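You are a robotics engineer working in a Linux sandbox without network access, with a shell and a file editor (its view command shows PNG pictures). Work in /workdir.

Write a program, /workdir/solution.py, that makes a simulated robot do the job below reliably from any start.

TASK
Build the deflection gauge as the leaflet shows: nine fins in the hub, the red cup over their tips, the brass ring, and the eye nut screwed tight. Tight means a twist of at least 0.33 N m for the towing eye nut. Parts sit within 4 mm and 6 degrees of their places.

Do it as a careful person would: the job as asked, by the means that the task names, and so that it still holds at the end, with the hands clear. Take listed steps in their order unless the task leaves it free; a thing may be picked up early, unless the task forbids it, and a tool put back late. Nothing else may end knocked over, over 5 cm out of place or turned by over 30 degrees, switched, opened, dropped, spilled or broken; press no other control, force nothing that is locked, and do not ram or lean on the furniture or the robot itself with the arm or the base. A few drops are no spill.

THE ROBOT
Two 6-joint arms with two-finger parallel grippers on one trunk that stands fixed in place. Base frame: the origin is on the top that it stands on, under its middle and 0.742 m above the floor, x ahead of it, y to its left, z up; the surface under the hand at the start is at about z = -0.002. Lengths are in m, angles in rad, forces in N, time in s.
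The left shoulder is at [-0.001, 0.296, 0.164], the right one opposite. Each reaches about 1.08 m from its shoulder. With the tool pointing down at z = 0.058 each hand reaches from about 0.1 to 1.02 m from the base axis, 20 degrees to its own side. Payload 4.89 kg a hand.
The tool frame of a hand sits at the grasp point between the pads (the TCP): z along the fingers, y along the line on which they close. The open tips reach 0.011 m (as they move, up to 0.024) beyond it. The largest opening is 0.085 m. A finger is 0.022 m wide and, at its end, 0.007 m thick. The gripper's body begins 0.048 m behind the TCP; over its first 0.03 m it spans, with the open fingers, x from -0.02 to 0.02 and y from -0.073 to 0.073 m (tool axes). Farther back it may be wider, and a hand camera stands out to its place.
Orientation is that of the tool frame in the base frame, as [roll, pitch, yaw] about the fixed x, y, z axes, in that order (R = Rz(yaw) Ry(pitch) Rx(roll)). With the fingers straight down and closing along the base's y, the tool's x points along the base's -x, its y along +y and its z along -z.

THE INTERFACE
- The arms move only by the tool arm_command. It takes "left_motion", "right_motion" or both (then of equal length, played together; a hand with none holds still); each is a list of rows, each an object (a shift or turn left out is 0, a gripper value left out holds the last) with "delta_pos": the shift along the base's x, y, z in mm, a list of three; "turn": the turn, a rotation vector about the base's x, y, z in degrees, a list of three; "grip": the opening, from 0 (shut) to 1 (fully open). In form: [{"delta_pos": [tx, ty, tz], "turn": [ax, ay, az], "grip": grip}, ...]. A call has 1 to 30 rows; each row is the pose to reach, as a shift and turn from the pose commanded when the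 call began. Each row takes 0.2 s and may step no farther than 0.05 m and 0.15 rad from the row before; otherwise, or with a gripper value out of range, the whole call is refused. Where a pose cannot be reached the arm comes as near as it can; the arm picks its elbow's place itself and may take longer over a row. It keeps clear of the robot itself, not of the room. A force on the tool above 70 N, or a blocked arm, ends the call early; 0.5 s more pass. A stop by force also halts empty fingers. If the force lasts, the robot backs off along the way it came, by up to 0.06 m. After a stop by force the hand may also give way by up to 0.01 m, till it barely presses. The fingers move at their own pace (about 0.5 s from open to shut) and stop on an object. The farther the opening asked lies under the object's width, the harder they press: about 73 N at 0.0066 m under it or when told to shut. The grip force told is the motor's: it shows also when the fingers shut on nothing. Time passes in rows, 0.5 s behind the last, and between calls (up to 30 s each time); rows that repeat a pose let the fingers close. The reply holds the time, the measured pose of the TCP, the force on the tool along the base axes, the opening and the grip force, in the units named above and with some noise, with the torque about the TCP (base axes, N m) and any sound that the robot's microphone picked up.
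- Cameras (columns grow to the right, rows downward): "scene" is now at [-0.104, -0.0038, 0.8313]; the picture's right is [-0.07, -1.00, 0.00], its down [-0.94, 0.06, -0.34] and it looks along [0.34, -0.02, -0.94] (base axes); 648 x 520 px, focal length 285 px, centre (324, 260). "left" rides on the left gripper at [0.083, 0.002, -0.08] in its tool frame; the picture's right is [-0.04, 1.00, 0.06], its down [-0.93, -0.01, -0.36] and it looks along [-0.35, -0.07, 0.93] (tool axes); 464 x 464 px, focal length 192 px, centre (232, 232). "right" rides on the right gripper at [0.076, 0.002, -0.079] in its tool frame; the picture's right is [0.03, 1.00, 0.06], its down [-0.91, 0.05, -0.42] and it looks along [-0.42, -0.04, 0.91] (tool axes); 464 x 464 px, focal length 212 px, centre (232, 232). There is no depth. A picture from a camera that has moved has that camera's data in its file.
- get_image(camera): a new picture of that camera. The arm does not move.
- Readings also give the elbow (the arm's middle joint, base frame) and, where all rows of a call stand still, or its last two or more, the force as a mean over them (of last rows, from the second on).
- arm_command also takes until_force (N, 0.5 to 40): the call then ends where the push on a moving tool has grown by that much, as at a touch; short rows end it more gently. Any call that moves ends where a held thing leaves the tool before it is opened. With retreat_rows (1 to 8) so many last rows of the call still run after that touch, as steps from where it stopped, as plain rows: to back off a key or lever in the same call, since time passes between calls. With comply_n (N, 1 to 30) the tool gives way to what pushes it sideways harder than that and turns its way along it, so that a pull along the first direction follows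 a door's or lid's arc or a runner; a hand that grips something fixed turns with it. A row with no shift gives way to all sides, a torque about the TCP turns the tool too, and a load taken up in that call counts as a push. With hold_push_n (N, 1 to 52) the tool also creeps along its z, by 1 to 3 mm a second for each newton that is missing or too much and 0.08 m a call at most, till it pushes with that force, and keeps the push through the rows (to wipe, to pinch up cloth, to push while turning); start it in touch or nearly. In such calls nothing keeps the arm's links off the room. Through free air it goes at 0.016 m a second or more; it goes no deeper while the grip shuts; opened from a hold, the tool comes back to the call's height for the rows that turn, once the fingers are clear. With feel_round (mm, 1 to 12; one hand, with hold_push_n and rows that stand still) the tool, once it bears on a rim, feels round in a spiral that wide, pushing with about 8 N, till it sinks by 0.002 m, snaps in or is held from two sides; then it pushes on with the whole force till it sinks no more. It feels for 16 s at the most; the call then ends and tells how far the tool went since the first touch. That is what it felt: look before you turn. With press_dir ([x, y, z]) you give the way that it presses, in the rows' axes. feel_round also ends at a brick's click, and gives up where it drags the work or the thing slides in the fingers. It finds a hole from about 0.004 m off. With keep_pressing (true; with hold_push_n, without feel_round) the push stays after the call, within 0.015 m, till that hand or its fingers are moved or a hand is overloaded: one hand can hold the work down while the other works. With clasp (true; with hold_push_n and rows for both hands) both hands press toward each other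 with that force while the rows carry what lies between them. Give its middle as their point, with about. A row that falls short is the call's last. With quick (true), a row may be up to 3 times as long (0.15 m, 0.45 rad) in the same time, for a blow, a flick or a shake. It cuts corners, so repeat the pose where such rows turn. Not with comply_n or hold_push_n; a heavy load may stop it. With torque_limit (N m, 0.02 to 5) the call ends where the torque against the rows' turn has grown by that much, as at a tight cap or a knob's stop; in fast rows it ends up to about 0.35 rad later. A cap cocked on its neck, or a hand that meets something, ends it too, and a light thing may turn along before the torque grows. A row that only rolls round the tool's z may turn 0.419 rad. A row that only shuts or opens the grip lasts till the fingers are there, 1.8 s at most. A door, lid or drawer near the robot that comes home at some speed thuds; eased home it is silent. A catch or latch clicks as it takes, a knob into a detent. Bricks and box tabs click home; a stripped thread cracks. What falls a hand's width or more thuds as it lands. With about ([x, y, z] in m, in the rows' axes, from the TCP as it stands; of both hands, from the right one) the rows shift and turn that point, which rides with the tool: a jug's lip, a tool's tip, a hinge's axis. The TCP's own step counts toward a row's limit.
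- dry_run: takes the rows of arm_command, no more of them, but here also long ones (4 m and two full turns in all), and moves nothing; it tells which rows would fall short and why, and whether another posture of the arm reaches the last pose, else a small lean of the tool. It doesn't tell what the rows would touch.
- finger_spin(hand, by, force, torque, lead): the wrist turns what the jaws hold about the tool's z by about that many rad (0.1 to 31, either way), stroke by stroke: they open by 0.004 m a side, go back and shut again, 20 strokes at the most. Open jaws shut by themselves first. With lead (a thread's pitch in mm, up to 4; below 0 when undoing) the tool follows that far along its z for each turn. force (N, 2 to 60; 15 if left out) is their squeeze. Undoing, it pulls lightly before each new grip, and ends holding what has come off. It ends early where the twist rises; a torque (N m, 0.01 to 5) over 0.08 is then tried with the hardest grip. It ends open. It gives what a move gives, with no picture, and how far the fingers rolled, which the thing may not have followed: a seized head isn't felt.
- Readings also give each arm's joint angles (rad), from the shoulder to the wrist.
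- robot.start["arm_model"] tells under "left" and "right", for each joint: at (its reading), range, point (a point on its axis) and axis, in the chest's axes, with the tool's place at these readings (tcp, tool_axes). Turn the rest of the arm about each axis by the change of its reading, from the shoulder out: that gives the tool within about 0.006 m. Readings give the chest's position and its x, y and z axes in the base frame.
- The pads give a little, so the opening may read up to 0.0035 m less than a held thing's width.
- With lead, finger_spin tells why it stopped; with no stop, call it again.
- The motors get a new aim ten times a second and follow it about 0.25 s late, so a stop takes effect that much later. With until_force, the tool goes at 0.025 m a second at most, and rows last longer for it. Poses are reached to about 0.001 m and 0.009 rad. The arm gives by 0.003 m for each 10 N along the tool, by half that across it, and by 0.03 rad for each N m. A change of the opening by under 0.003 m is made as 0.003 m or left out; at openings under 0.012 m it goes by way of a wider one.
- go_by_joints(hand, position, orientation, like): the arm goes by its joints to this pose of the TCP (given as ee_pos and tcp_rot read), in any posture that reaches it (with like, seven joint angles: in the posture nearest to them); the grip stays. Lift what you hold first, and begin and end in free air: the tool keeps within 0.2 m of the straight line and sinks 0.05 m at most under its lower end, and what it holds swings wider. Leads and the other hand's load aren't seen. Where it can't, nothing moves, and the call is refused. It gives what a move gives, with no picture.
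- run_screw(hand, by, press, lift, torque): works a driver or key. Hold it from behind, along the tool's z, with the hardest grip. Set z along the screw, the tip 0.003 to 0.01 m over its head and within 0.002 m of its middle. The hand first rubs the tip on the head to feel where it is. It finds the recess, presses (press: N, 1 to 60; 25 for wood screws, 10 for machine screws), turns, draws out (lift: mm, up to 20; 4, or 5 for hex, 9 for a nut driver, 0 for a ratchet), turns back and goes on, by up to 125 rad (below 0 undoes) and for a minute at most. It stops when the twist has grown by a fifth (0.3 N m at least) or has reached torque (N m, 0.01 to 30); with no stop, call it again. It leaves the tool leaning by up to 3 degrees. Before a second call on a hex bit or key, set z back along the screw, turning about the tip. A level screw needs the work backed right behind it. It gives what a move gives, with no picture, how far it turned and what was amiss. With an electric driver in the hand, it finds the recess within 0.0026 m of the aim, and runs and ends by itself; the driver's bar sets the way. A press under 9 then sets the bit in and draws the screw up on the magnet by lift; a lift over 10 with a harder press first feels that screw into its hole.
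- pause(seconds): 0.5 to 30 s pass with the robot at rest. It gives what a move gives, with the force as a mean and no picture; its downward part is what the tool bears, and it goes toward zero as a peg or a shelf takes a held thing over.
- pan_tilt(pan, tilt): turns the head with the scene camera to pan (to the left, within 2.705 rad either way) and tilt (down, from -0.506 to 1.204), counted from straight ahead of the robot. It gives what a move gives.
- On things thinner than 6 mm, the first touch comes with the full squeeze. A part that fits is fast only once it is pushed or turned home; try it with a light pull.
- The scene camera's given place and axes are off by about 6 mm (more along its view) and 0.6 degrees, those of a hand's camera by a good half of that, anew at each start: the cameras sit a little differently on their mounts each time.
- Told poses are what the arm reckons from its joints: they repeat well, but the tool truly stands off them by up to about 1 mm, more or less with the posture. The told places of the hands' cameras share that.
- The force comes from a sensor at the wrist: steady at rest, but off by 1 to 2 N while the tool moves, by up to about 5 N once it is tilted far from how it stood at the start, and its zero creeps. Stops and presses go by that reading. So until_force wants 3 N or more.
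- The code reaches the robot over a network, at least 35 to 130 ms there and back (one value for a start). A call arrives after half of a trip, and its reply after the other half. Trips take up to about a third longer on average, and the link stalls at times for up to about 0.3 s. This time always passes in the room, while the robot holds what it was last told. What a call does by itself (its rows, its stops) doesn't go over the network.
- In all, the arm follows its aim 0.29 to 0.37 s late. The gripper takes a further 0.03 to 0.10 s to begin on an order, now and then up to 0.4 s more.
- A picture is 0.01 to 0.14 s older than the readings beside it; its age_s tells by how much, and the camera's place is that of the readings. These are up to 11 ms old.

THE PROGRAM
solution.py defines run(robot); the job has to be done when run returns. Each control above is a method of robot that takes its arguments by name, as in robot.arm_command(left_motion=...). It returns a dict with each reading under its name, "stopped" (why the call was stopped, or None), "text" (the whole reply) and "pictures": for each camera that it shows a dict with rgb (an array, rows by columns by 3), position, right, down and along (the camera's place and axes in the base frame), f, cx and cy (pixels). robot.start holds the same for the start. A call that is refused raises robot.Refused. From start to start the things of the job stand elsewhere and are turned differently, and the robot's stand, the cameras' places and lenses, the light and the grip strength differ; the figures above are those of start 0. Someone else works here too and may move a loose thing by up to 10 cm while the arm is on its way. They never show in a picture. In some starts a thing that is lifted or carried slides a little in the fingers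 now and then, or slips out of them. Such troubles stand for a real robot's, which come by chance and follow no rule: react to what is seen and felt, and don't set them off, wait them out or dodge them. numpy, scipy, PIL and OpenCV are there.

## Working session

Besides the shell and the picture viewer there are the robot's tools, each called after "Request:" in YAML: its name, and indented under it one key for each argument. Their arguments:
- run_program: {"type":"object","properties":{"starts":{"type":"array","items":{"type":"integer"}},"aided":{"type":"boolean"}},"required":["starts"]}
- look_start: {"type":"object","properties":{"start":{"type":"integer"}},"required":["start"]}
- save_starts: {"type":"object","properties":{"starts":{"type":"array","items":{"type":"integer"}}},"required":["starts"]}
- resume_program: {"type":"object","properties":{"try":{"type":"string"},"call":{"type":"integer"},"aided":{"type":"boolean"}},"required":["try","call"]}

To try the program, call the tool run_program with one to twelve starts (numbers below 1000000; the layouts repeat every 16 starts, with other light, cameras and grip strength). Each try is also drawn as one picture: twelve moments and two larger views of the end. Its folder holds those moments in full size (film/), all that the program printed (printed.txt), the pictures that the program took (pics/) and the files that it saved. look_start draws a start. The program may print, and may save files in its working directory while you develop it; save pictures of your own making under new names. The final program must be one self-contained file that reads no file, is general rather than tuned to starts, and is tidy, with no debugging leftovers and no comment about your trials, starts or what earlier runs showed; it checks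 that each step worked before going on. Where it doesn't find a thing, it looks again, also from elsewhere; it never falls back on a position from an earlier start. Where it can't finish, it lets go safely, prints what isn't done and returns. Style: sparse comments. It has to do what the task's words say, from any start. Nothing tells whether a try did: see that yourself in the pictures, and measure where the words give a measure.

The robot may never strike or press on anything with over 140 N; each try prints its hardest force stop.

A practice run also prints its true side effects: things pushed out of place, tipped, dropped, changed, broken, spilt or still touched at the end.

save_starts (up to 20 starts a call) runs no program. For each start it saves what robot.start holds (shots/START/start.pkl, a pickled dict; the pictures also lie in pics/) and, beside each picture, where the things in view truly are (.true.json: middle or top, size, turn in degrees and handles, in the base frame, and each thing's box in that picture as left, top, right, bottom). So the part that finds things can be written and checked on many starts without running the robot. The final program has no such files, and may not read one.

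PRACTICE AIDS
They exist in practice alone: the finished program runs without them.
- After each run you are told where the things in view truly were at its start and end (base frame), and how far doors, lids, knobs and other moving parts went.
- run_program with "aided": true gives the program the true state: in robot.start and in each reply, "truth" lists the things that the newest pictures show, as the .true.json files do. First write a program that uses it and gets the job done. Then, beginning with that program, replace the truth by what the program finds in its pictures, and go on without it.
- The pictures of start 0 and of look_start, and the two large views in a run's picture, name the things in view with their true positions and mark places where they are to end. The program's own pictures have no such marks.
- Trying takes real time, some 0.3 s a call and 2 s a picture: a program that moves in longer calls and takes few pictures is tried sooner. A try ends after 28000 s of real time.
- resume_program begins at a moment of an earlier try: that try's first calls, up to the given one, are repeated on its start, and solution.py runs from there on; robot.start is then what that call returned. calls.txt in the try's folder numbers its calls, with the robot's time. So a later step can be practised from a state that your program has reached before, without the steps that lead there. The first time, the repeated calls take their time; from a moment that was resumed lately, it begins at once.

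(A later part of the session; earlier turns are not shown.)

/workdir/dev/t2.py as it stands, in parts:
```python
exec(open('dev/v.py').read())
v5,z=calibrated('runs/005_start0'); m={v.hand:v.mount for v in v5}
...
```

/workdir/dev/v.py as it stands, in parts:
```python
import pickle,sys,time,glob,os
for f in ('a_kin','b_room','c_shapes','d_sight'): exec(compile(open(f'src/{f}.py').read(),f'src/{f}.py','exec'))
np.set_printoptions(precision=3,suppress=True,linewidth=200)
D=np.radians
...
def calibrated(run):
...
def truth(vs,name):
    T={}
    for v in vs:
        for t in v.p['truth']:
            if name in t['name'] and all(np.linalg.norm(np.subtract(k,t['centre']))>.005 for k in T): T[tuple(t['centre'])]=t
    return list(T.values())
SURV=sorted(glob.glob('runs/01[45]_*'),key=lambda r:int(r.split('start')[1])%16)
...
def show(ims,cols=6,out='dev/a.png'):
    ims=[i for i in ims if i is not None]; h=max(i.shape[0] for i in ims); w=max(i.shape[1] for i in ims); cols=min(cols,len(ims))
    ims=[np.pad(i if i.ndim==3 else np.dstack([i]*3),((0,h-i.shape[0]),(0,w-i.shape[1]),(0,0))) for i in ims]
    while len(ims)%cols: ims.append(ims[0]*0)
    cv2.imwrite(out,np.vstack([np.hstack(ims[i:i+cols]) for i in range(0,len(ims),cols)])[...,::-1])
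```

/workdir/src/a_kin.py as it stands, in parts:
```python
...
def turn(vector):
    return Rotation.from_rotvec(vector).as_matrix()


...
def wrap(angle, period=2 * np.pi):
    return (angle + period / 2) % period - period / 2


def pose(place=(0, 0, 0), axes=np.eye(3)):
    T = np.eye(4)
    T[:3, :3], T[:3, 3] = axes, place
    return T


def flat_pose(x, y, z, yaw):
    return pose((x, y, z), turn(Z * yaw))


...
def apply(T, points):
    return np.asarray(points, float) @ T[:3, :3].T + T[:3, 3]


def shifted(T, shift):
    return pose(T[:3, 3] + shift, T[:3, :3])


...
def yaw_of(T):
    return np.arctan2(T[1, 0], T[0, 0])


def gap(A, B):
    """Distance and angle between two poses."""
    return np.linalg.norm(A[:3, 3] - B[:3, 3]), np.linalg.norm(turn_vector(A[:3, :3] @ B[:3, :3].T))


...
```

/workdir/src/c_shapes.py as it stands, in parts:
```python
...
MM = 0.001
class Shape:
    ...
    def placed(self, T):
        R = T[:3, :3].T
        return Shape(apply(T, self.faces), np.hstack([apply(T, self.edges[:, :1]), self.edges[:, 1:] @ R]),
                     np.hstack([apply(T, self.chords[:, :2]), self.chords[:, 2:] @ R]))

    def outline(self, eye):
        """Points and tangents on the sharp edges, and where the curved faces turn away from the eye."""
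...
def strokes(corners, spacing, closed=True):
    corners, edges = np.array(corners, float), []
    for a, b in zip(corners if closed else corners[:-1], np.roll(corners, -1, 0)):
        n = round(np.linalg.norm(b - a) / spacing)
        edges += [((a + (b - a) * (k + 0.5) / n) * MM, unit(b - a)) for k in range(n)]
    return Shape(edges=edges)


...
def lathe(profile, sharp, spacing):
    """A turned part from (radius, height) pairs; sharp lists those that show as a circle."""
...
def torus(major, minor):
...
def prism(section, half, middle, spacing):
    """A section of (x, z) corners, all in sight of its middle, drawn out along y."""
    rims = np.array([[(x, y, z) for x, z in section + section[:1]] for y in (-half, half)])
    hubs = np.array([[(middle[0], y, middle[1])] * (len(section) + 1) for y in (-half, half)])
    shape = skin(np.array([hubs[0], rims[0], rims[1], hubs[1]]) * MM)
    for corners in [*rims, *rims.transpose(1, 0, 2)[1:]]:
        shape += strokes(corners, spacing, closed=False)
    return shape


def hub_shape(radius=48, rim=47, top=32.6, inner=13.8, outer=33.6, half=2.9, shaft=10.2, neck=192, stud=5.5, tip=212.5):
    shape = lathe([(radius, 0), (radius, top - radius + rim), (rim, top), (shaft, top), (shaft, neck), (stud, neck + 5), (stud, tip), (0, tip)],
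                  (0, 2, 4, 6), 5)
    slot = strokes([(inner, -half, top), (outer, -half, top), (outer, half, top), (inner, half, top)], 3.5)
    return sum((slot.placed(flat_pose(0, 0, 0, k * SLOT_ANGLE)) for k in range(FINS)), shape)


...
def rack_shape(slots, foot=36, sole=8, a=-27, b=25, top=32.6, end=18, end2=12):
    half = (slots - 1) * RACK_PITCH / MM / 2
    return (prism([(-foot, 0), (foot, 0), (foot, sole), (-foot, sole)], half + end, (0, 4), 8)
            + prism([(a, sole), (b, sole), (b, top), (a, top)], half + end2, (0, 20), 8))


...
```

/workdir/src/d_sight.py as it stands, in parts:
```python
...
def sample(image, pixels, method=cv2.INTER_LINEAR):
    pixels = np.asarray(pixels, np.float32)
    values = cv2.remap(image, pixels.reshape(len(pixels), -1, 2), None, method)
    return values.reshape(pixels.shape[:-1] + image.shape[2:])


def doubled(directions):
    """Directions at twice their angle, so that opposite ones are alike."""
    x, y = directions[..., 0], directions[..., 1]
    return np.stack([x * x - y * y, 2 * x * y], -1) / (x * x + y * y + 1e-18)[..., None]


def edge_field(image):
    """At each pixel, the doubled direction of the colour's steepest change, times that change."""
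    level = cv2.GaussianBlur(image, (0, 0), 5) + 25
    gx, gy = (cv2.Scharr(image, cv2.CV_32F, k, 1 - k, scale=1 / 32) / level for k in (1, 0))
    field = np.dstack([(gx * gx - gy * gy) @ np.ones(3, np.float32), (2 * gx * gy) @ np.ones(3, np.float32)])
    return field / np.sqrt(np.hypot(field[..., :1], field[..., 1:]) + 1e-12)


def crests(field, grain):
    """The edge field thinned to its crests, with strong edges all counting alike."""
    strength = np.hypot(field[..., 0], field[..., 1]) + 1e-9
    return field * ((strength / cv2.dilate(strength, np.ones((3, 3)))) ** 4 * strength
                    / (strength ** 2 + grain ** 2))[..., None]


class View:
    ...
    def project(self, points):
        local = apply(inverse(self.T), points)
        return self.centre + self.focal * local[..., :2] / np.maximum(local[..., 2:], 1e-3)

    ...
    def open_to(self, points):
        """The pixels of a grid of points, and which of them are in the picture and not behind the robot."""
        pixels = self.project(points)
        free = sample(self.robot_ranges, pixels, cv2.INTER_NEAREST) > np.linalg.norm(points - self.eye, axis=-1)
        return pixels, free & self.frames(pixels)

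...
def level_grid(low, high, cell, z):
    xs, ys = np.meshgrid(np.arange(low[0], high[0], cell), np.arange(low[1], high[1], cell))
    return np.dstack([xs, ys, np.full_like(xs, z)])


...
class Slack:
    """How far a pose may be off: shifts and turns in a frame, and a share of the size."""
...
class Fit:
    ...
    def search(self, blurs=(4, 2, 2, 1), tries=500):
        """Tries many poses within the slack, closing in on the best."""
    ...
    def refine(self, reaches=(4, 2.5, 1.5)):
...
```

View /workdir/dev/a.png

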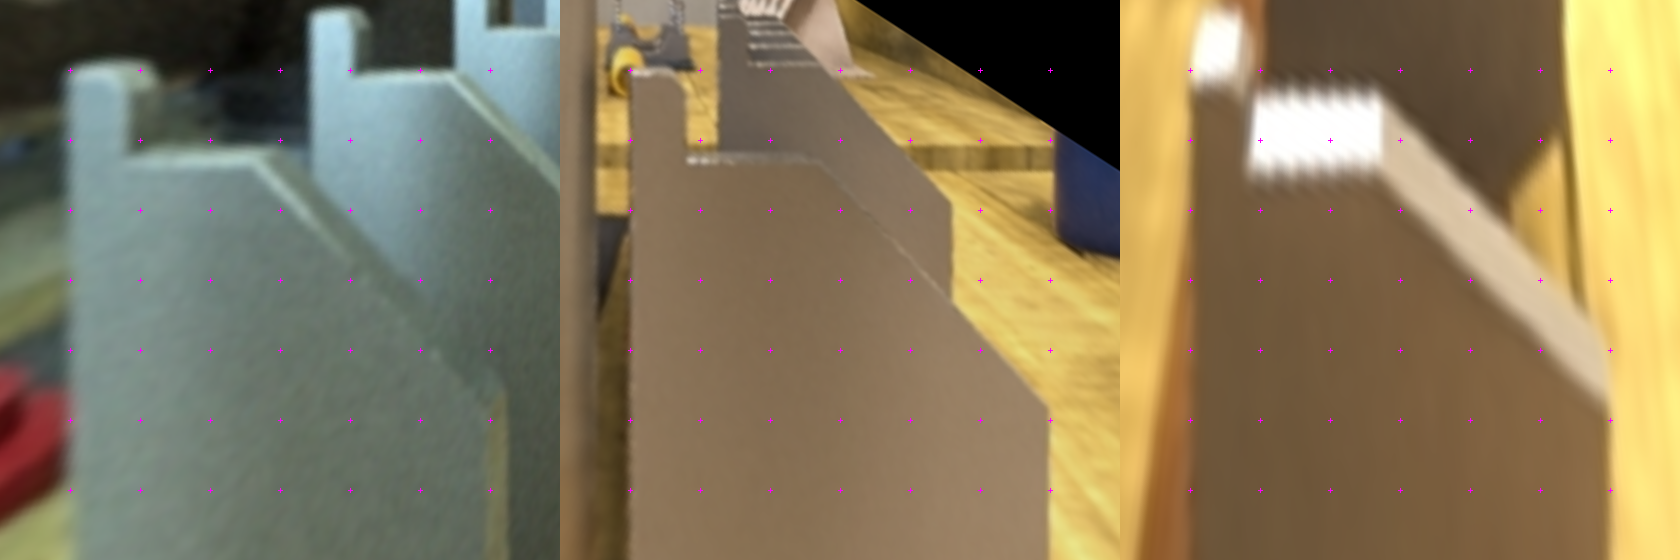

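```bash
cd /workdir && python3 - <<'EOF'
s=open('src/c_shapes.py').read()
s=s[:s.index('def hub_shape')]+'''def rack_shape(slots):
    half = (slots - 1) * RACK_PITCH / MM / 2 + 18
    return (prism([(-36, 0), (36, 0), (36, 8), (-36, 8)], half, (0, 4), 8)
            + prism([(-28, 8), (22.2, 8), (22.2, 32.6), (-28, 32.6)], half, (0, 20), 8))


def rack_seats(slots):
    return [pose((-0.0155, (k - (slots - 1) / 2) * RACK_PITCH, 0.008)) for k in range(slots)]


FINS, RACK_PITCH = 9, 0.0435
HUB_SEATS = [flat_pose(0, 0, 0, 2 * np.pi * k / FINS) @ pose((0.0145, 0, 0.0082)) for k in range(FINS)]
SLOT_DEPTH, HUB_RADIUS, HUB_TOP, STUD_TOP = 0.0244, 0.0475, 0.0326, 0.2125
CUP_SEAT, RING_SEAT, NUT_SEAT = 0.158, 0.189, 0.1995

SLOT = strokes([(-0.5, -2.75, 24.5), (19, -2.75, 24.5), (19, 2.75, 24.5), (-0.5, 2.75, 24.5)], 3.5)
HUB = sum((SLOT.placed(seat) for seat in HUB_SEATS),
          lathe([(47.4, 0), (47.3, 32.7), (10.2, 32.7), (10.2, 192), (5.3, 197), (5.3, 212), (0, 212)], (0, 1, 3, 5), 5))
FIN = prism([(0, 0), (18.5, 0), (18.5, 24.3), (31.4, 24.3), (60, 59), (60, 112), (27, 146.8), (8.1, 146.8),
             (8.1, 157.7), (6, 159.8), (0, 159.8)], 2.5, (4, 80), 5)
CUP = lathe([(10.5, 12), (24, 12), (29, 0), (30.3, 0), (30.3, 14), (17.7, 18), (17.7, 30.5), (10.5, 30.5), (10.5, 12)],
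            (0, 3, 4, 5, 6, 7), 3.5)
RING = lathe([(10.9, 0.4), (18.6, 0.4), (18.6, 10), (10.9, 10), (10.9, 0.4)], range(4), 2.5)
NUT = (lathe([(6, 12), (6, 0), (14.4, 0), (14.4, 13.6), (8.5, 20.7), (0, 20.7)], (1, 2, 3), 3)
       + torus(17.35, 5.1).placed(pose((0, 0, 0.0371), turn(Y * np.pi / 2))))
'''
s=s.replace('''    for corners in [*rims, *rims.transpose(1, 0, 2)[1:]]:
        shape += strokes(corners, spacing, closed=False)
''','''    for corners in [*rims, *rims.transpose(1, 0, 2)[1:]]:
        shape += strokes(corners, spacing if len(corners) > 2 else min(spacing, half * 0.7), closed=False)
''')
open('src/c_shapes.py','w').write(s)
EOF
cat > dev/t5.py <<'EOF'
exec(open('dev/v.py').read())
def level_evidence(views,z,low=(-.15,-.6),high=(.5,.6),cell=.002):
    grid=level_grid(low,high,cell,z); tot=0; wt=0; col=0
    for v in views:
        px,shown=v.open_to(grid); to=v.eye-grid; d=np.linalg.norm(to,axis=-1); up=to[...,2]/d
        im=sample(v.rgb,px); e=edge_field(im)
        w=(shown*np.clip((up-.45)/.4,0,1)*np.clip(.45/d,0,1.5)).astype(np.float32)
        if w.max()==0: continue
        g=2.5*np.median(np.linalg.norm(e[w>0],axis=-1))+.005
        tot=tot+crests(e,g)*w[...,None]; wt=wt+w; col=col+im/np.median(im[w>0],0)*w[...,None]
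    return tot/(wt[...,None]+.5),wt,col/(wt[...,None]+1e-6)
ims=[];ims2=[]
for r in [SURV[i] for i in(0,4,5,7,12)]:
    vs,z=calibrated(r); t=time.time(); e,w,c=level_evidence(vs,z['left']+.008); print(time.time()-t)
    hsv=np.dstack([(np.arctan2(e[...,1],e[...,0])/np.pi*90+90),np.full(w.shape,200),np.clip(np.linalg.norm(e,axis=-1)*500,0,255)]).astype(np.uint8)
    ims.append(cv2.cvtColor(hsv,cv2.COLOR_HSV2RGB)); ims2.append(np.clip(c*140,0,255).astype(np.uint8))
show(ims+ims2,5)
EOF
python3 dev/t5.py
```

```text
0.8240747451782227
0.7727108001708984
0.7428617477416992
0.793499231338501
0.7736778259277344
```

View /workdir/dev/a.png

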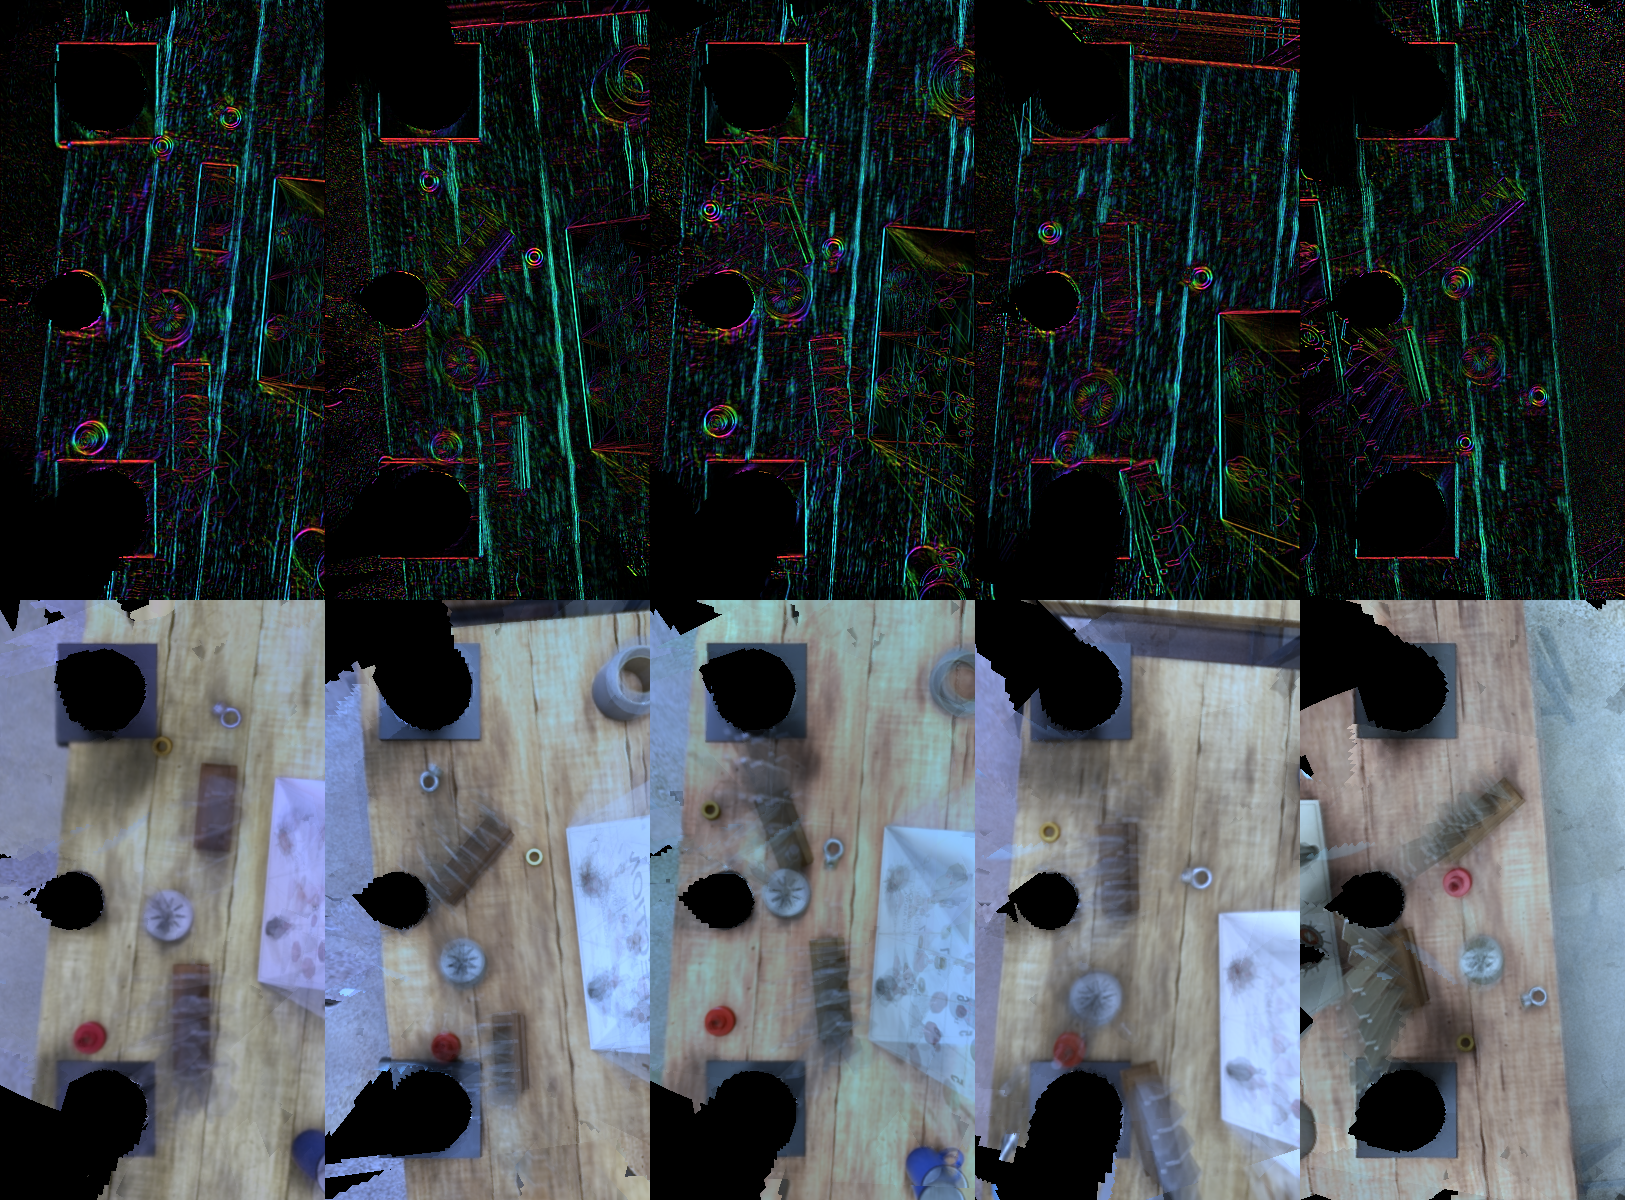

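```bash
cd /workdir && python3 - <<'EOF'
s=open('dev/t5.py').read()
s=s[:s.index('ims=[];ims2')]+'''ims=[];ims2=[]
for r in [SURV[i] for i in(0,4,5,7,12)]:
  vs,z=calibrated(r); s=truth(vs,'hub')[0]['size'][2]/.213
  for L,h in((ims,.031),(ims2,.155*s)):
    e,w,c=level_evidence(vs,z['left']+h)
    hsv=np.dstack([(np.arctan2(e[...,1],e[...,0])/np.pi*90+90),np.full(w.shape,200),np.clip(np.linalg.norm(e,axis=-1)*500,0,255)]).astype(np.uint8)
    L.append(cv2.cvtColor(hsv,cv2.COLOR_HSV2RGB))
show(ims+ims2,5)
'''
exec(s)
EOF
```

```text
(no output)
```

View /workdir/dev/a.png

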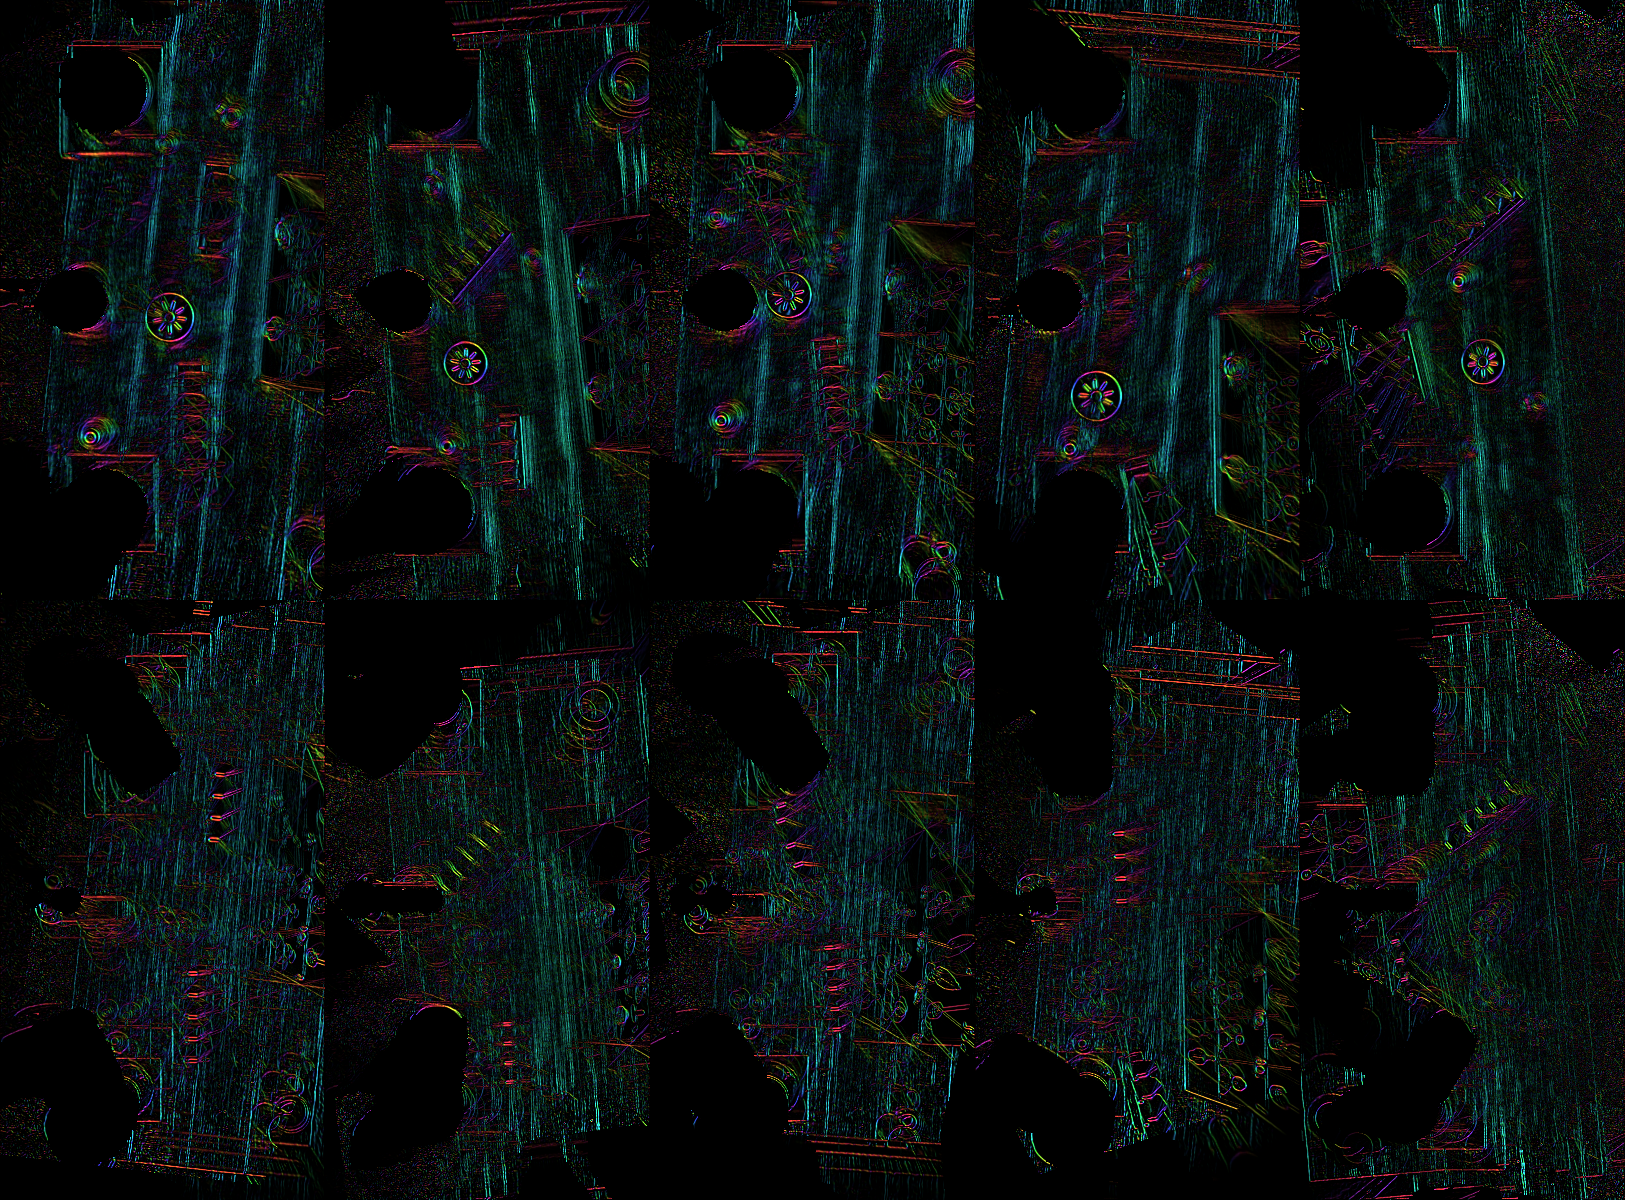

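```bash
cd /workdir && cat > src/e_find.py <<'EOF'


# ---------------------------------------------------------------- finding things

BENCH_AREA = np.array([(-0.16, -0.62), (0.56, 0.62)])


class Level:
    """The edges that the views agree on in one level plane."""
    CELL = 0.002

    def __init__(self, views, z, area=BENCH_AREA):
        self.z, self.grid = z, level_grid(*area, self.CELL, z)
        field, weights = np.zeros((*self.grid.shape[:2], 2), np.float32), 0.5
        for view in views:
            pixels, shown = view.open_to(self.grid)
            ranges = np.linalg.norm(view.eye - self.grid, axis=-1)
            weight = shown * np.clip(((view.eye[2] - z) / ranges - 0.35) / 0.4, 0, 1) * np.minimum(0.45 / ranges, 2)
            if weight.any():
                edges = edge_field(sample(view.rgb, pixels))
                grain = 2.5 * np.median(np.linalg.norm(edges[weight > 0], axis=-1)) + 0.005
                field += crests(edges, grain) * weight[..., None]
                weights = weights + weight[..., None]
        field /= weights
        self.field = cv2.GaussianBlur(field, (0, 0), 1) - cv2.GaussianBlur(field, (0, 0), 8)

    def likely(self, shape, size, rests, count):
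        """The poses, each a rest shifted along the bench, where the shape's edges at this level fit best."""
        maps = []
        for T in rests:
            points, tangents = shape.placed(pose(axes=T[:3, :3])).outline(Z * 100)
            points = points * size + T[:3, 3]
            keep = (np.abs(points[:, 2] - self.z) < 0.012) & (np.abs(tangents[:, 2]) < 0.8)
            cells = np.round(points[keep, :2] / self.CELL).astype(int)
            half = np.abs(cells).max()
            kernel = np.zeros((2 * half + 1, 2 * half + 1, 2), np.float32)
            np.add.at(kernel, (cells[:, 1] + half, cells[:, 0] + half), doubled(tangents[keep]) / keep.sum())
            maps.append(sum(cv2.filter2D(self.field[..., k], -1, kernel[..., k], borderType=cv2.BORDER_CONSTANT)
                            for k in (0, 1)))
        which, best, found = np.argmax(maps, 0), np.max(maps, 0), []
        for _ in range(count):
            x, y = cv2.minMaxLoc(best)[3]
            found.append(shifted(rests[which[y, x]], self.grid[y, x] * (1, 1, 0)))
            cv2.circle(best, (x, y), 14, -1, -1)
        return found


def spun(T, count, whole=2 * np.pi):
    return [flat_pose(0, 0, 0, whole * k / count) @ T for k in range(count)]


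def nearest_views(views, point, count):
    """The views that show a point best."""
    around = point + np.vstack([np.eye(3), -np.eye(3)[:2]])[None] * 0.025
    worth = [view.open_to(around)[1].mean() / np.linalg.norm(view.eye - point) for view in views]
    return [views[k] for k in np.argsort(worth)[::-1][:count]]


def on_bench(T, shift, yaw, size=0.0):
    return Slack(pose(T[:3, 3]), (shift, shift, 0.0005), (0, 0, yaw), size)


def find_hub(views, bench):
    guesses = Level(views, bench + HUB_TOP * 0.96).likely(HUB, 0.96, spun(pose(Z * bench), 4, 2 * np.pi / FINS), 3)
    fits = [Fit(HUB, T, 0.96, on_bench(T, 0.002, 0.08, 0.06), nearest_views(views, T[:3, 3] + Z * 0.03, 8))
            for T in guesses]
    return max((fit.search().refine() for fit in fits), key=lambda fit: fit.score)


def full_rack(slots):
    return sum((FIN.placed(seat) for seat in rack_seats(slots)), rack_shape(slots))


def find_racks(views, bench, size):
    """Fits of the filled racks with their numbers of slots, the surest first."""
    shapes = {slots: full_rack(slots) for slots in (4, 5)}
    about = flat_pose(0.008 * size, 0, 0, np.pi)

    def fit(slots, T, near, shift, yaw):
        return Fit(shapes[slots], T, size, on_bench(T, shift, yaw), near), slots

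    def worth(entry):
        return (entry[0].score - 0.25) * entry[0].count

    rough, found = [], []
    for T in Level(views, bench + 0.155 * size).likely(shapes[4], size, spun(pose(Z * bench), 18, np.pi), 10):
        near = nearest_views(views, T[:3, 3] + Z * 0.12, 6)
        rough += [fit(4, G, near, 0.005, 0.06)[0].search((4, 2, 1), 200).refine((2.5, 1.5)) for G in (T, T @ about)]
    for first in sorted(rough, key=lambda fit: -fit.score):
        if len(found) < 3 and all(gap(first.T, known.T)[0] > 0.115 for known, _ in found):
            others = [fit(5 if k % 2 else 4, first.T @ pose(Y * k * RACK_PITCH * size / 2), first.views, 0.003, 0.03)
                      for k in range(-3, 4)]
            found.append(max(((other.refine((2.5, 1.5)), slots) for other, slots in others), key=worth))
    return sorted(found, key=lambda entry: -entry[0].score)
EOF
sed -i "s/'c_shapes','d_sight')/'c_shapes','d_sight','e_find')/" dev/v.py
cat > dev/t6.py <<'EOF'
exec(open('dev/v.py').read())
def err(T,c,name,vs):
    t=min(truth(vs,name),key=lambda t:np.linalg.norm(apply(T,c)-t['centre'])); return np.round((apply(T,c)-t['centre'])[:2]*1000,1),t['yaw']
for r in SURV:
    vs,z=calibrated(r); z=np.mean(list(z.values())); t0=time.time()
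    H=find_hub(vs,z); s=H.size; e,y=err(H.T,(0,0,.1),'hub',vs)
    print(r,'hub %.2f'%H.score,e,'yaw %.1f'%wrap(np.degrees(yaw_of(H.T))-y+90,40),'size %.3f %.3f'%(s,truth(vs,'hub')[0]['size'][2]/.2128),'t %.1f'%(time.time()-t0))
    for F,n in find_racks(vs,z,s):
        e,y=err(F.T,(0,0,.016),'holder',vs); print('   rack',n,'%.2f'%F.score,F.count,e,'%.1f'%wrap(np.degrees(yaw_of(F.T))-y-90,360),end=';')
    print('t %.1f'%(time.time()-t0))
    L=Level(vs,z+.008)
    lying=pose(Z*(z+.0178*s),turn(Y*D(102.7))@turn(Z*np.pi)); lying[0,3]=-.03*s
    for name,sh,rests,c in(('cup',CUP,[pose(Z*z)],0),('ring',RING,[pose(Z*z)],0),('nut',NUT,spun(lying,18),.029)):
        fs=[Fit(sh,T,s,on_bench(T@pose(Z*c),.002,.25 if c else 0),nearest_views(vs,T[:3,3],6)).search((2,1),200).refine() for T in L.likely(sh,s,rests,4)]
        print('   ',name,*['%.2f/%d %s'%(F.score,F.count,err(F.T,(0,0,c*s),name,vs)[0] if truth(vs,name) else '') for F in fs],sep='  ')
EOF
python3 dev/t6.py
```

```text
runs/015_start0 hub 0.16 [-150.2  240.5] yaw -12.8 size 0.703 1.001 t 1.5
   rack 4 0.16 1659 [ 36.  -46.4] -175.2;   rack 4 0.15 1617 [32.1 25.3] 179.9;   rack 4 0.08 1317 [-166.7  -40.7] 86.6;t 4.6
     cup  0.05/250 [   0.4 -590.8]  0.11/561 [ 147.6 -598.5]  0.05/461 [-29.  -11.8]  0.10/538 [ 154.9 -240.1]
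     ring  0.05/131 [-141.6   -6.2]  0.18/307 [115.3 -70. ]  0.17/281 [-3.9 -6.3]  0.05/172 [259.5 789.7]
     nut  0.07/174 [-279.1   55. ]  0.10/128 [-308.9   54.1]  0.10/228 [130.3 841.5]  0.11/377 [-138.6   45.3]
runs/015_start1 hub 0.14 [ 12.2 -17. ] yaw -6.4 size 0.969 1.020 t 1.5
   rack 5 0.13 782 [-124.4 -359.8] 76.8;   rack 5 0.09 1655 [ -62.4 -329.6] -105.0;   rack 4 0.08 904 [ 358.3 -249.9] 170.9;t 3.9
     cup  0.14/754 [ 114.8 -198.6]  0.06/672 [21.9 31.1]  0.06/692 [236.3 -25.3]  0.06/683 [-27.9 -16.1]
     ring  0.07/374 [209.5 114.6]  0.09/422 [101.2 243.2]  0.07/420 [278.4 280.1]  0.04/318 [213.1 641.3]
     nut  0.06/376 [ 13.7 714.3]  0.07/395 [ 17.9 615.9]  0.09/322 [  97.2 -287.5]  0.09/429 [ 50.1 205.1]
runs/015_start18 hub 0.09 [ -0.7 -22.9] yaw -6.2 size 0.963 0.940 t 1.4
   rack 5 0.46 2379 [0.5 0.3] 0.3;   rack 4 0.12 1355 [ 274.4 -272. ] -158.6;   rack 5 0.09 1319 [-45.3 242.3] 86.7;t 4.5
     cup  0.12/768 [ 144.2 -155.9]  0.04/672 [264.2  19.5]  0.06/754 [308.7 -74.5]  0.04/797 [ 262.3 -257.1]
     ring  0.12/387 [-71.3 -68. ]  0.08/392 [133.1 450.5]  0.12/427 [ 12.6 273.1]  0.06/449 [120.9 172.6]
     nut  0.09/363 [  21.6 -116.1]  0.07/460 [230.8 394.9]  0.06/493 [233.8 127. ]  0.07/497 [223.3 355.6]
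runs/015_start3 hub 0.11 [-127.4  146.8] yaw -16.1 size 0.955 0.963 t 1.4
   rack 4 0.47 2229 [0.3 0.4] 0.1;   rack 4 0.10 1025 [ 300.9 -132.5] -176.4;   rack 4 0.09 1218 [170.7 309.6] 102.3;t 4.3
     cup  0.07/600 [  45.8 -578.9]  0.09/345 [-30.3  -7.4]  0.03/734 [328.9 -83.9]  0.08/493 [41.4 64.1]
     ring  0.04/399 [402.9 485.5]  0.09/318 [143.8  13.5]  0.09/375 [-51.5 -90.5]  0.11/287 [-61.4 543.4]
     nut  0.08/424 [-221.6  -88.5]  0.09/418 [-209.2  -30. ]  0.09/152 [-314.7  547.6]  0.08/437 [ 71.8 397.6]
runs/014_start4 hub 0.11 [14.2 19.2] yaw 12.0 size 1.109 0.888 t 1.4
   rack 4 0.15 654 [176.7 236.6] 177.8;   rack 4 0.11 1280 [331.1  62.5] 176.3;   rack 4 0.09 1112 [ 350.9 -205.4] -57.1;t 4.1
     cup  0.08/780 [ 214.  -362.5]  0.07/773 [ 207.7 -391. ]  0.06/754 [ 161.6 -351.8]  0.07/690 [   6.7 -611.4]
     ring  0.06/439 [-10.4  14.9]  0.12/447 [-150.8  212.1]  0.12/401 [-159.3 -224.2]  0.12/399 [-192.4 -224.7]
     nut  0.11/398 [ 56.1 -73.4]  0.07/432 [ -0.8 -72.4]  0.07/505 [261.6 486.7]  0.09/466 [191.7 195. ]
runs/015_start5 hub 0.09 [316.5 518.7] yaw 8.5 size 0.988 0.940 t 1.6
   rack 4 0.11 1575 [-117.6  168.6] -69.8;   rack 4 0.10 2079 [-50.4 119.5] -179.7;   rack 5 0.09 511 [-121.7 -472.2] -55.9;t 4.7
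     cup  0.08/710 [ 129.1 -257.9]  0.07/721 [10.1 25.7]  0.04/785 [-21.9 -19.4]  0.05/423 [ 525.6 -788.2]
     ring  0.19/268 [ 8.  -5.5]  0.09/276 [-5.  15.5]  0.04/392 [239.3  24. ]  0.12/434 [ 495.2 -145.3]
     nut  0.11/439 [ -1.9 -28.6]  0.06/245 [ 301.9 -449.9]  0.07/469 [ 240.4 -233.2]  0.09/458 [ 48.1 -26.5]
runs/015_start6 hub 0.19 [-166.4   46.4] yaw -11.4 size 0.759 1.034 t 1.5
   rack 4 0.13 708 [ 271.4 -293.1] 173.0;   rack 4 0.10 1515 [  85.7 -372.9] 80.1;t 4.0
     cup  0.12/609 [352.7  70.8]  0.04/165 [ 486.  -689.9]  0.16/558 [ -11.8 -370.4]  0.09/527 [ -25.9 -331.4]
     ring  0.12/293 [366.  434.5]  0.07/314 [476.  -34.9]  0.06/204 [ 159.6 -320.6]  0.37/243 [-4.4  6. ]
     nut  0.06/361 [370.1 -87.9]  0.10/292 [  36.7 -363.8]  0.09/370 [-4.5 79.3]  0.08/361 [163.  175.6]
runs/014_start7 hub 0.09 [-12.6 -18.3] yaw -2.8 size 1.060 1.029 t 1.4
   rack 4 0.45 1638 [ -4.  -20.1] 0.5;   rack 4 0.35 2122 [ 1.5 -0.4] -0.1;   rack 4 0.10 1135 [ 444.1 -338.8] -94.4;t 4.6
     cup  0.08/797 [ 44.9 -92.8]  0.09/487 [ 487.9 -715.7]  0.06/653 [301.8  40.2]  0.08/713 [-27.4  19.6]
     ring  0.16/463 [306. 103.]  0.09/459 [474.4 -25.4]  0.12/394 [ 131.3 -175.7]  0.16/499 [309.2  82.2]
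     nut  0.06/390 [-177.9 -272.8]  0.11/218 [ 162.5 -509.2]  0.08/337 [ 237. -371.]  0.05/477 [-31.7  76.2]
runs/015_start8 hub 0.17 [-15.8  11.7] yaw 0.9 size 0.993 0.921 t 1.5
   rack 4 0.09 1924 [ 265.8 -227.1] 6.8;   rack 4 0.08 1120 [ 129.8 -451.8] -95.9;   rack 4 0.08 1930 [327.8  50.5] -80.0;t 4.5
     cup  0.05/734 [ 333.2 -469.1]  0.05/739 [ 392.3 -451.3]  0.11/739 [ 159.8 -229.2]  0.07/661 [-12.5 -27.4]
     ring  0.07/407 [-17.4   6.1]  0.20/376 [-156.4  -31.9]  0.04/297 [-186.1 -254.8]  0.03/443 [ 31.2 107.1]
     nut  0.08/375 [ 81.1 552.5]  0.06/434 [ 80.3 490.8]  0.15/469 [129.5  38.5]  0.10/413 [ 74.3 589.1]
runs/015_start9 hub 0.11 [-88.5 203.1] yaw -10.4 size 0.755 0.921 t 1.5
   rack 4 0.16 1849 [-38.8   3.9] 91.0;   rack 4 0.14 986 [-215.2  -77.7] 85.5;   rack 4 0.09 1555 [-198.7   84.2] 92.2;t 4.8
     cup  0.05/654 [ 371.2 -138.9]  0.06/607 [-17.9 -20.2]  0.10/621 [ 100.1 -224.2]  0.06/602 [ 300.  -399.3]
     ring  0.13/268 [ 157.5 -167.2]  0.14/294 [106. 466.]  0.11/238 [154.7 -41. ]  0.14/364 [126.1 217.3]
     nut  0.09/306 [-18.6 100.5]  0.05/371 [135.9 560.4]  0.08/284 [-24.5 136.7]  0.06/432 [158.7 271.3]
runs/015_start10 hub 0.14 [-135.2  199.8] yaw -13.9 size 0.679 0.996 t 1.5
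   rack 4 0.12 1662 [ 12.6 -59.3] -89.4;   rack 4 0.12 1425 [-81.3   9.6] -90.9;   rack 4 0.09 1305 [-86.2 284.1] -174.2;t 4.6
     cup  0.06/497 [-23.3 -14.5]  0.06/448 [ 59.5 128.2]  0.12/470 [ 108.4 -441.6]  0.08/542 [ 137.6 -197.7]
     ring  0.10/236 [-128.1  422.7]  0.08/231 [-62.2 549.1]  0.03/160 [-120.8  556.8]  0.02/250 [302.4 397.4]
     nut  0.10/278 [ -6.9 414.8]  0.11/297 [-87.6 280. ]  0.18/295 [-90.2 316.4]  0.07/180 [ -56.  -212.3]
runs/015_start11 hub 0.10 [20.7 -4.7] yaw -9.4 size 1.041 0.916 t 1.5
   rack 4 0.08 1177 [-80.8 221.7] -128.0;   rack 4 0.08 1456 [ 31.8 188. ] 56.6;   rack 4 0.07 1795 [  74.8 -330.1] -90.5;t 4.8
     cup  0.05/760 [ 107.4 -348.3]  0.04/786 [ 280.2 -198. ]  0.08/714 [-10.4  26.2]  0.08/715 [  1.8 -28.2]
     ring  0.08/447 [ 88.6 207.6]  0.06/460 [250.   78.9]  0.07/473 [198.4  64.9]  0.15/428 [-58.5 281.3]
     nut  0.06/445 [239.2   7.8]  0.10/458 [ 43.9 408.1]  0.06/445 [241.7 -21.8]  0.09/445 [  70.7 -157.9]
runs/014_start13 hub 0.13 [19.9 -6.8] yaw -14.6 size 1.081 0.893 t 1.5
   rack 4 0.14 2277 [14.5 -0.5] -3.7;   rack 4 0.10 1203 [ 25.  415.2] -76.0;   rack 4 0.09 1520 [ -13.7 -351.2] -53.3;t 4.8
     cup  0.10/774 [ 34.4 347.8]  0.12/721 [  3.5 342.1]  0.12/784 [ 35.4 371.2]  0.10/608 [-260.1  -44. ]
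     ring  0.08/449 [32.3 51.1]  0.07/331 [  -7.2 -698.7]  0.05/323 [ -54.6 -801. ]  0.08/448 [81. 65.]
     nut  0.12/434 [-110.9  129.8]  0.08/357 [-148.9 -612.8]  0.14/478 [-118.7   78.9]  0.07/405 [-148.2 -637.4]
runs/015_start14 hub 0.09 [-17.  -14.1] yaw 13.1 size 1.099 0.992 t 1.4
   rack 5 0.10 2198 [ -50.2 -140.3] 106.5;   rack 4 0.10 1359 [ 311.6 -119. ] -165.6;   rack 4 0.08 1955 [165.1 199.3] 111.0;t 4.4
     cup  0.11/759 [ 223.  -194.4]  0.04/778 [ 344.2 -384.4]  0.04/764 [365.9 -68.3]  0.06/731 [288.8 -56.5]
     ring  0.11/416 [155.  258.3]  0.22/418 [10.7 99.9]  0.09/449 [ -3.  553.5]  0.23/420 [17.3 82.2]
     nut  0.12/343 [-21.2 468. ]  0.07/426 [224.9 297.5]  0.10/342 [-59.5 473.6]  0.08/487 [218.8 348.6]
runs/014_start15 hub 0.13 [-73.1 263.4] yaw 4.7 size 0.707 0.888 t 1.5
   rack 4 0.11 1054 [389.7 207.2] 153.9;   rack 4 0.10 873 [ 351.3 -214.5] 70.3;   rack 5 0.10 1419 [382.3 121.4] -25.6;t 4.1
     cup  0.09/511 [  68.1 -268.1]  0.07/485 [18.2 30.2]  0.04/340 [399.5 211.6]  0.07/478 [-31.3   1.8]
     ring  0.10/298 [ -3.9 113.6]  0.07/266 [-196.6  588.2]  0.04/175 [180.8 770.6]  0.05/303 [-151.2  589.8]
     nut  0.09/332 [ 16.5 418.3]  0.10/320 [ 51.  418.2]  0.05/281 [  69.1 -409.8]  0.09/276 [-68.5 419.7]
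```

```bash
cd /workdir && sed -i 's/half), doubled(tangents\[keep\]) \/ keep.sum())/half), -doubled(tangents[keep]) \/ keep.sum())/' src/e_find.py && python3 - <<'EOF'
s=open('dev/t6.py').read()
s=s.replace("""print('   ',name,*['%.2f/%d %s'%(F.score,F.count,err(F.T,(0,0,c*s),name,vs)[0] if truth(vs,name) else '') for F in fs],sep='  ')""",
"""print('  ',name,*['%.2f(%.0f)'%(F.score,np.linalg.norm(err(F.T,(0,0,c*s),name,vs)[0]) if truth(vs,name) else -1) for F in fs[:3]],end='')
    print()""")
open('dev/t6.py','w').write(s)
EOF
python3 dev/t6.py
```

```text
runs/015_start0 hub 0.66 [-0.5  0.5] yaw -0.3 size 1.000 1.001 t 1.4
   rack 4 0.63 2065 [1.5 0.2] 0.2;   rack 5 0.51 2258 [0.1 0.4] 0.0;t 4.6
   cup 0.62(1) 0.11(487) 0.21(275)   ring 0.67(1) 0.41(149) 0.32(613)   nut 0.32(148) 0.26(714) 0.24(14)
runs/015_start1 hub 0.71 [-0.4  0.2] yaw 0.4 size 1.022 1.020 t 1.5
   rack 4 0.59 2186 [0.7 0.3] -0.5;   rack 5 0.56 2264 [0.3 0.4] 0.3;t 4.5
   cup 0.66(1) 0.20(575) 0.17(451)   ring 0.59(1) 0.38(215) 0.23(458)   nut 0.19(214) 0.42(1) 0.25(583)
runs/015_start18 hub 0.73 [0.4 0.4] yaw -0.2 size 0.941 0.940 t 1.3
   rack 4 0.61 2246 [ 0.6 -0.9] -0.5;   rack 5 0.56 2297 [ 1.1 -0.1] -0.0;   rack 4 0.14 2042 [-2.5 75.7] 178.7;t 4.8
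   cup 0.64(1) 0.20(399) 0.20(453)   ring 0.72(0) 0.37(112) 0.32(460)   nut 0.32(110) 0.43(2) 0.26(391)
runs/015_start3 hub 0.56 [-0.3  0.2] yaw -0.1 size 0.966 0.963 t 1.4
   rack 5 0.54 2135 [-0.9 -0.3] -0.3;   rack 4 0.52 2215 [0.1 0.2] 0.1;t 4.6
   cup 0.68(0) 0.17(549) 0.22(550)   ring 0.56(1) 0.39(163) 0.34(511)   nut 0.26(8) 0.17(561) 0.26(176)
runs/014_start4 hub 0.70 [-0.4 -0.2] yaw 0.3 size 0.888 0.888 t 1.5
   rack 4 0.62 1932 [-1.1 -0.1] -0.4;   rack 5 0.56 2361 [-0.5  0.2] 0.4;t 4.1
   cup 0.58(1) 0.23(417) 0.20(588)   ring 0.72(1) 0.46(261) 0.29(421)   nut 0.37(262) 0.45(2) 0.23(543)
runs/015_start5 hub 0.57 [-0.2  0. ] yaw -0.2 size 0.943 0.940 t 1.4
   rack 5 0.59 2361 [ 0.9 -0.4] 0.4;   rack 4 0.26 2176 [5.2 6.2] 3.6;t 4.2
   cup 0.70(1) 0.17(425) 0.11(487)   ring 0.65(0) 0.37(258) 0.29(430)   nut 0.20(251) 0.42(2) 0.22(412)
runs/015_start6 hub 0.72 [0.8 1.3] yaw -0.5 size 1.034 1.034 t 1.4
   rack 5 0.65 2190 [1.4 0.8] 0.1;   rack 4 0.57 2202 [1.9 1.4] -0.5;t 4.3
   cup 0.74(1) 0.17(365) 0.16(716)   ring 0.67(1) 0.35(123) 0.32(361)   nut 0.21(112) 0.32(1) 0.21(334)
runs/014_start7 hub 0.61 [0.9 0.7] yaw -0.2 size 1.032 1.029 t 1.5
   rack 4 0.54 2311 [ 1.8 -0. ] -0.1;   rack 5 0.50 1843 [1.3 0.7] 0.4;   rack 4 0.09 1771 [ 176.8 -435.5] 105.5;t 4.7
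   cup 0.43(2) 0.18(435) 0.14(865)   ring 0.67(2) 0.35(320) 0.16(597)   nut 0.21(9) 0.24(307) 0.10(121)
runs/015_start8 hub 0.70 [-0.6 -0.7] yaw -0.5 size 0.925 0.921 t 1.3
   rack 4 0.61 2229 [ 0.9 -0.6] 0.2;   rack 5 0.57 2318 [ 1.2 -0.9] 0.3;t 3.9
   cup 0.68(1) 0.29(590) 0.23(542)   ring 0.76(1) 0.43(149) 0.29(604)   nut 0.26(155) 0.31(10) 0.25(545)
runs/015_start9 hub 0.70 [-0.6 -1.7] yaw -0.7 size 0.922 0.921 t 1.3
   rack 5 0.57 2380 [-0.2 -1.1] 0.6;   rack 4 0.56 2145 [ 0.  -1.1] -0.2;t 4.2
   cup 0.74(1) 0.14(366) 0.24(539)   ring 0.44(227) 0.65(2) 0.33(363)   nut 0.20(229) 0.33(5) 0.21(541)
runs/015_start10 hub 0.62 [0.5 0.5] yaw 0.2 size 1.000 0.996 t 1.4
   rack 4 0.53 2185 [1.3 0.6] 0.3;   rack 5 0.47 2212 [0.7 0.4] 0.3;t 4.4
   cup 0.56(1) 0.13(140) 0.15(440)   ring 0.33(134) 0.37(0) 0.27(448)   nut 0.38(2) 0.24(309) 0.20(127)
runs/015_start11 hub 0.59 [-0.6  2.1] yaw -0.5 size 0.919 0.916 t 1.5
   rack 4 0.55 2182 [0.7 0.3] -0.4;   rack 5 0.47 2344 [1.3 2. ] 0.2;   rack 4 0.09 1091 [ 372.4 -258.5] -84.9;t 4.5
   cup 0.66(2) 0.20(827) 0.13(324)   ring 0.43(1) 0.41(81) 0.33(280)   nut 0.25(66) 0.25(213) 0.19(6)
runs/014_start13 hub 0.70 [ 0.3 -1.2] yaw -0.2 size 0.893 0.893 t 1.4
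   rack 4 0.54 2178 [ 0.4 -1.7] 0.1;   rack 4 0.38 2161 [-14.3  10.7] -0.5;   rack 4 0.11 1291 [-333.5  -23.5] -143.0;t 4.3
   cup 0.66(1) 0.18(321) 0.22(283)   ring 0.56(2) 0.45(174) 0.40(314)   nut 0.27(168) 0.40(1) 0.27(274)
runs/015_start14 hub 0.71 [ 0.1 -0.7] yaw -0.0 size 0.996 0.992 t 1.3
   rack 5 0.60 2237 [ 1.2 -0.5] 0.1;   rack 4 0.53 2087 [ 1.1 -0.5] 0.3;t 4.2
   cup 0.63(1) 0.22(370) 0.16(463)   ring 0.47(93) 0.55(1) 0.33(468)   nut 0.34(6) 0.19(87) 0.23(381)
runs/014_start15 hub 0.62 [-0.9  0.2] yaw -0.3 size 0.891 0.888 t 1.3
   rack 4 0.54 2053 [0.1 0.2] -0.6;   rack 5 0.49 2240 [ 0.5 -0. ] -0.4;   rack 4 0.12 1217 [396.7 186.7] 154.3;t 4.3
   cup 0.53(1) 0.21(400) 0.23(598)   ring 0.68(1) 0.37(263) 0.25(616)   nut 0.28(269) 0.40(2) 0.22(404)
```

```bash
cd /workdir && cat > dev/t7.py <<'EOF'
exec(open('dev/v.py').read())
ims=[]
for r,c in ((SURV[5],(.13,-.14,.1)),(SURV[12],(.2,-.17,.1))):
    vs,z=calibrated(r); print([(t['centre'],t['yaw'],t['tilt']) for t in truth(vs,'gauge fin')])
    for v in nearest_views(vs,np.array(c),4):
        p=v.project(np.array(c)); K=2.6
        ims.append(cv2.warpAffine(v.rgb.astype(np.uint8),np.array([[K,0,220-K*p[0]],[0,K,220-K*p[1]]]),(440,440),flags=cv2.INTER_CUBIC))
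show(ims,4); ims=[]
for r in SURV:
    vs,z=calibrated(r)
    for n in('nut','ring'):
      c=np.array(truth(vs,n)[0]['centre'])
      for v in nearest_views(vs,c,3):
        p=v.project(c); K=2
        ims.append(cv2.warpAffine(v.rgb.astype(np.uint8),np.array([[K,0,50-K*p[0]],[0,K,50-K*p[1]]]),(100,100),flags=cv2.INTER_CUBIC))
show(ims,18,'dev/b.png')
EOF
python3 dev/t7.py
```

```text
[([0.234, 0.257, 0.081], -6.0, 0), ([0.23, 0.216, 0.081], -6.0, 0), ([0.226, 0.175, 0.081], -6.0, 0), ([0.222, 0.134, 0.081], -6.0, 0), ([0.218, 0.093, 0.081], -6.0, 0), ([0.154, -0.081, 0.081], -21.0, 6), ([0.139, -0.12, 0.081], -21.0, 6), ([0.122, -0.163, 0.081], -20.0, 0), ([0.115, -0.198, 0.081], -21.0, 8)]
[([0.256, -0.231, 0.075], -131.0, 9), ([0.227, -0.197, 0.075], -131.0, 0), ([0.198, -0.179, 0.075], -132.0, 9), ([0.173, -0.147, 0.075], -131.0, 6), ([0.139, -0.117, 0.075], -131.0, 0), ([0.029, 0.085, 0.075], 166.0, 0), ([0.038, 0.123, 0.075], 166.0, 0), ([0.047, 0.161, 0.075], 166.0, 0), ([0.056, 0.199, 0.075], 166.0, 0)]
```

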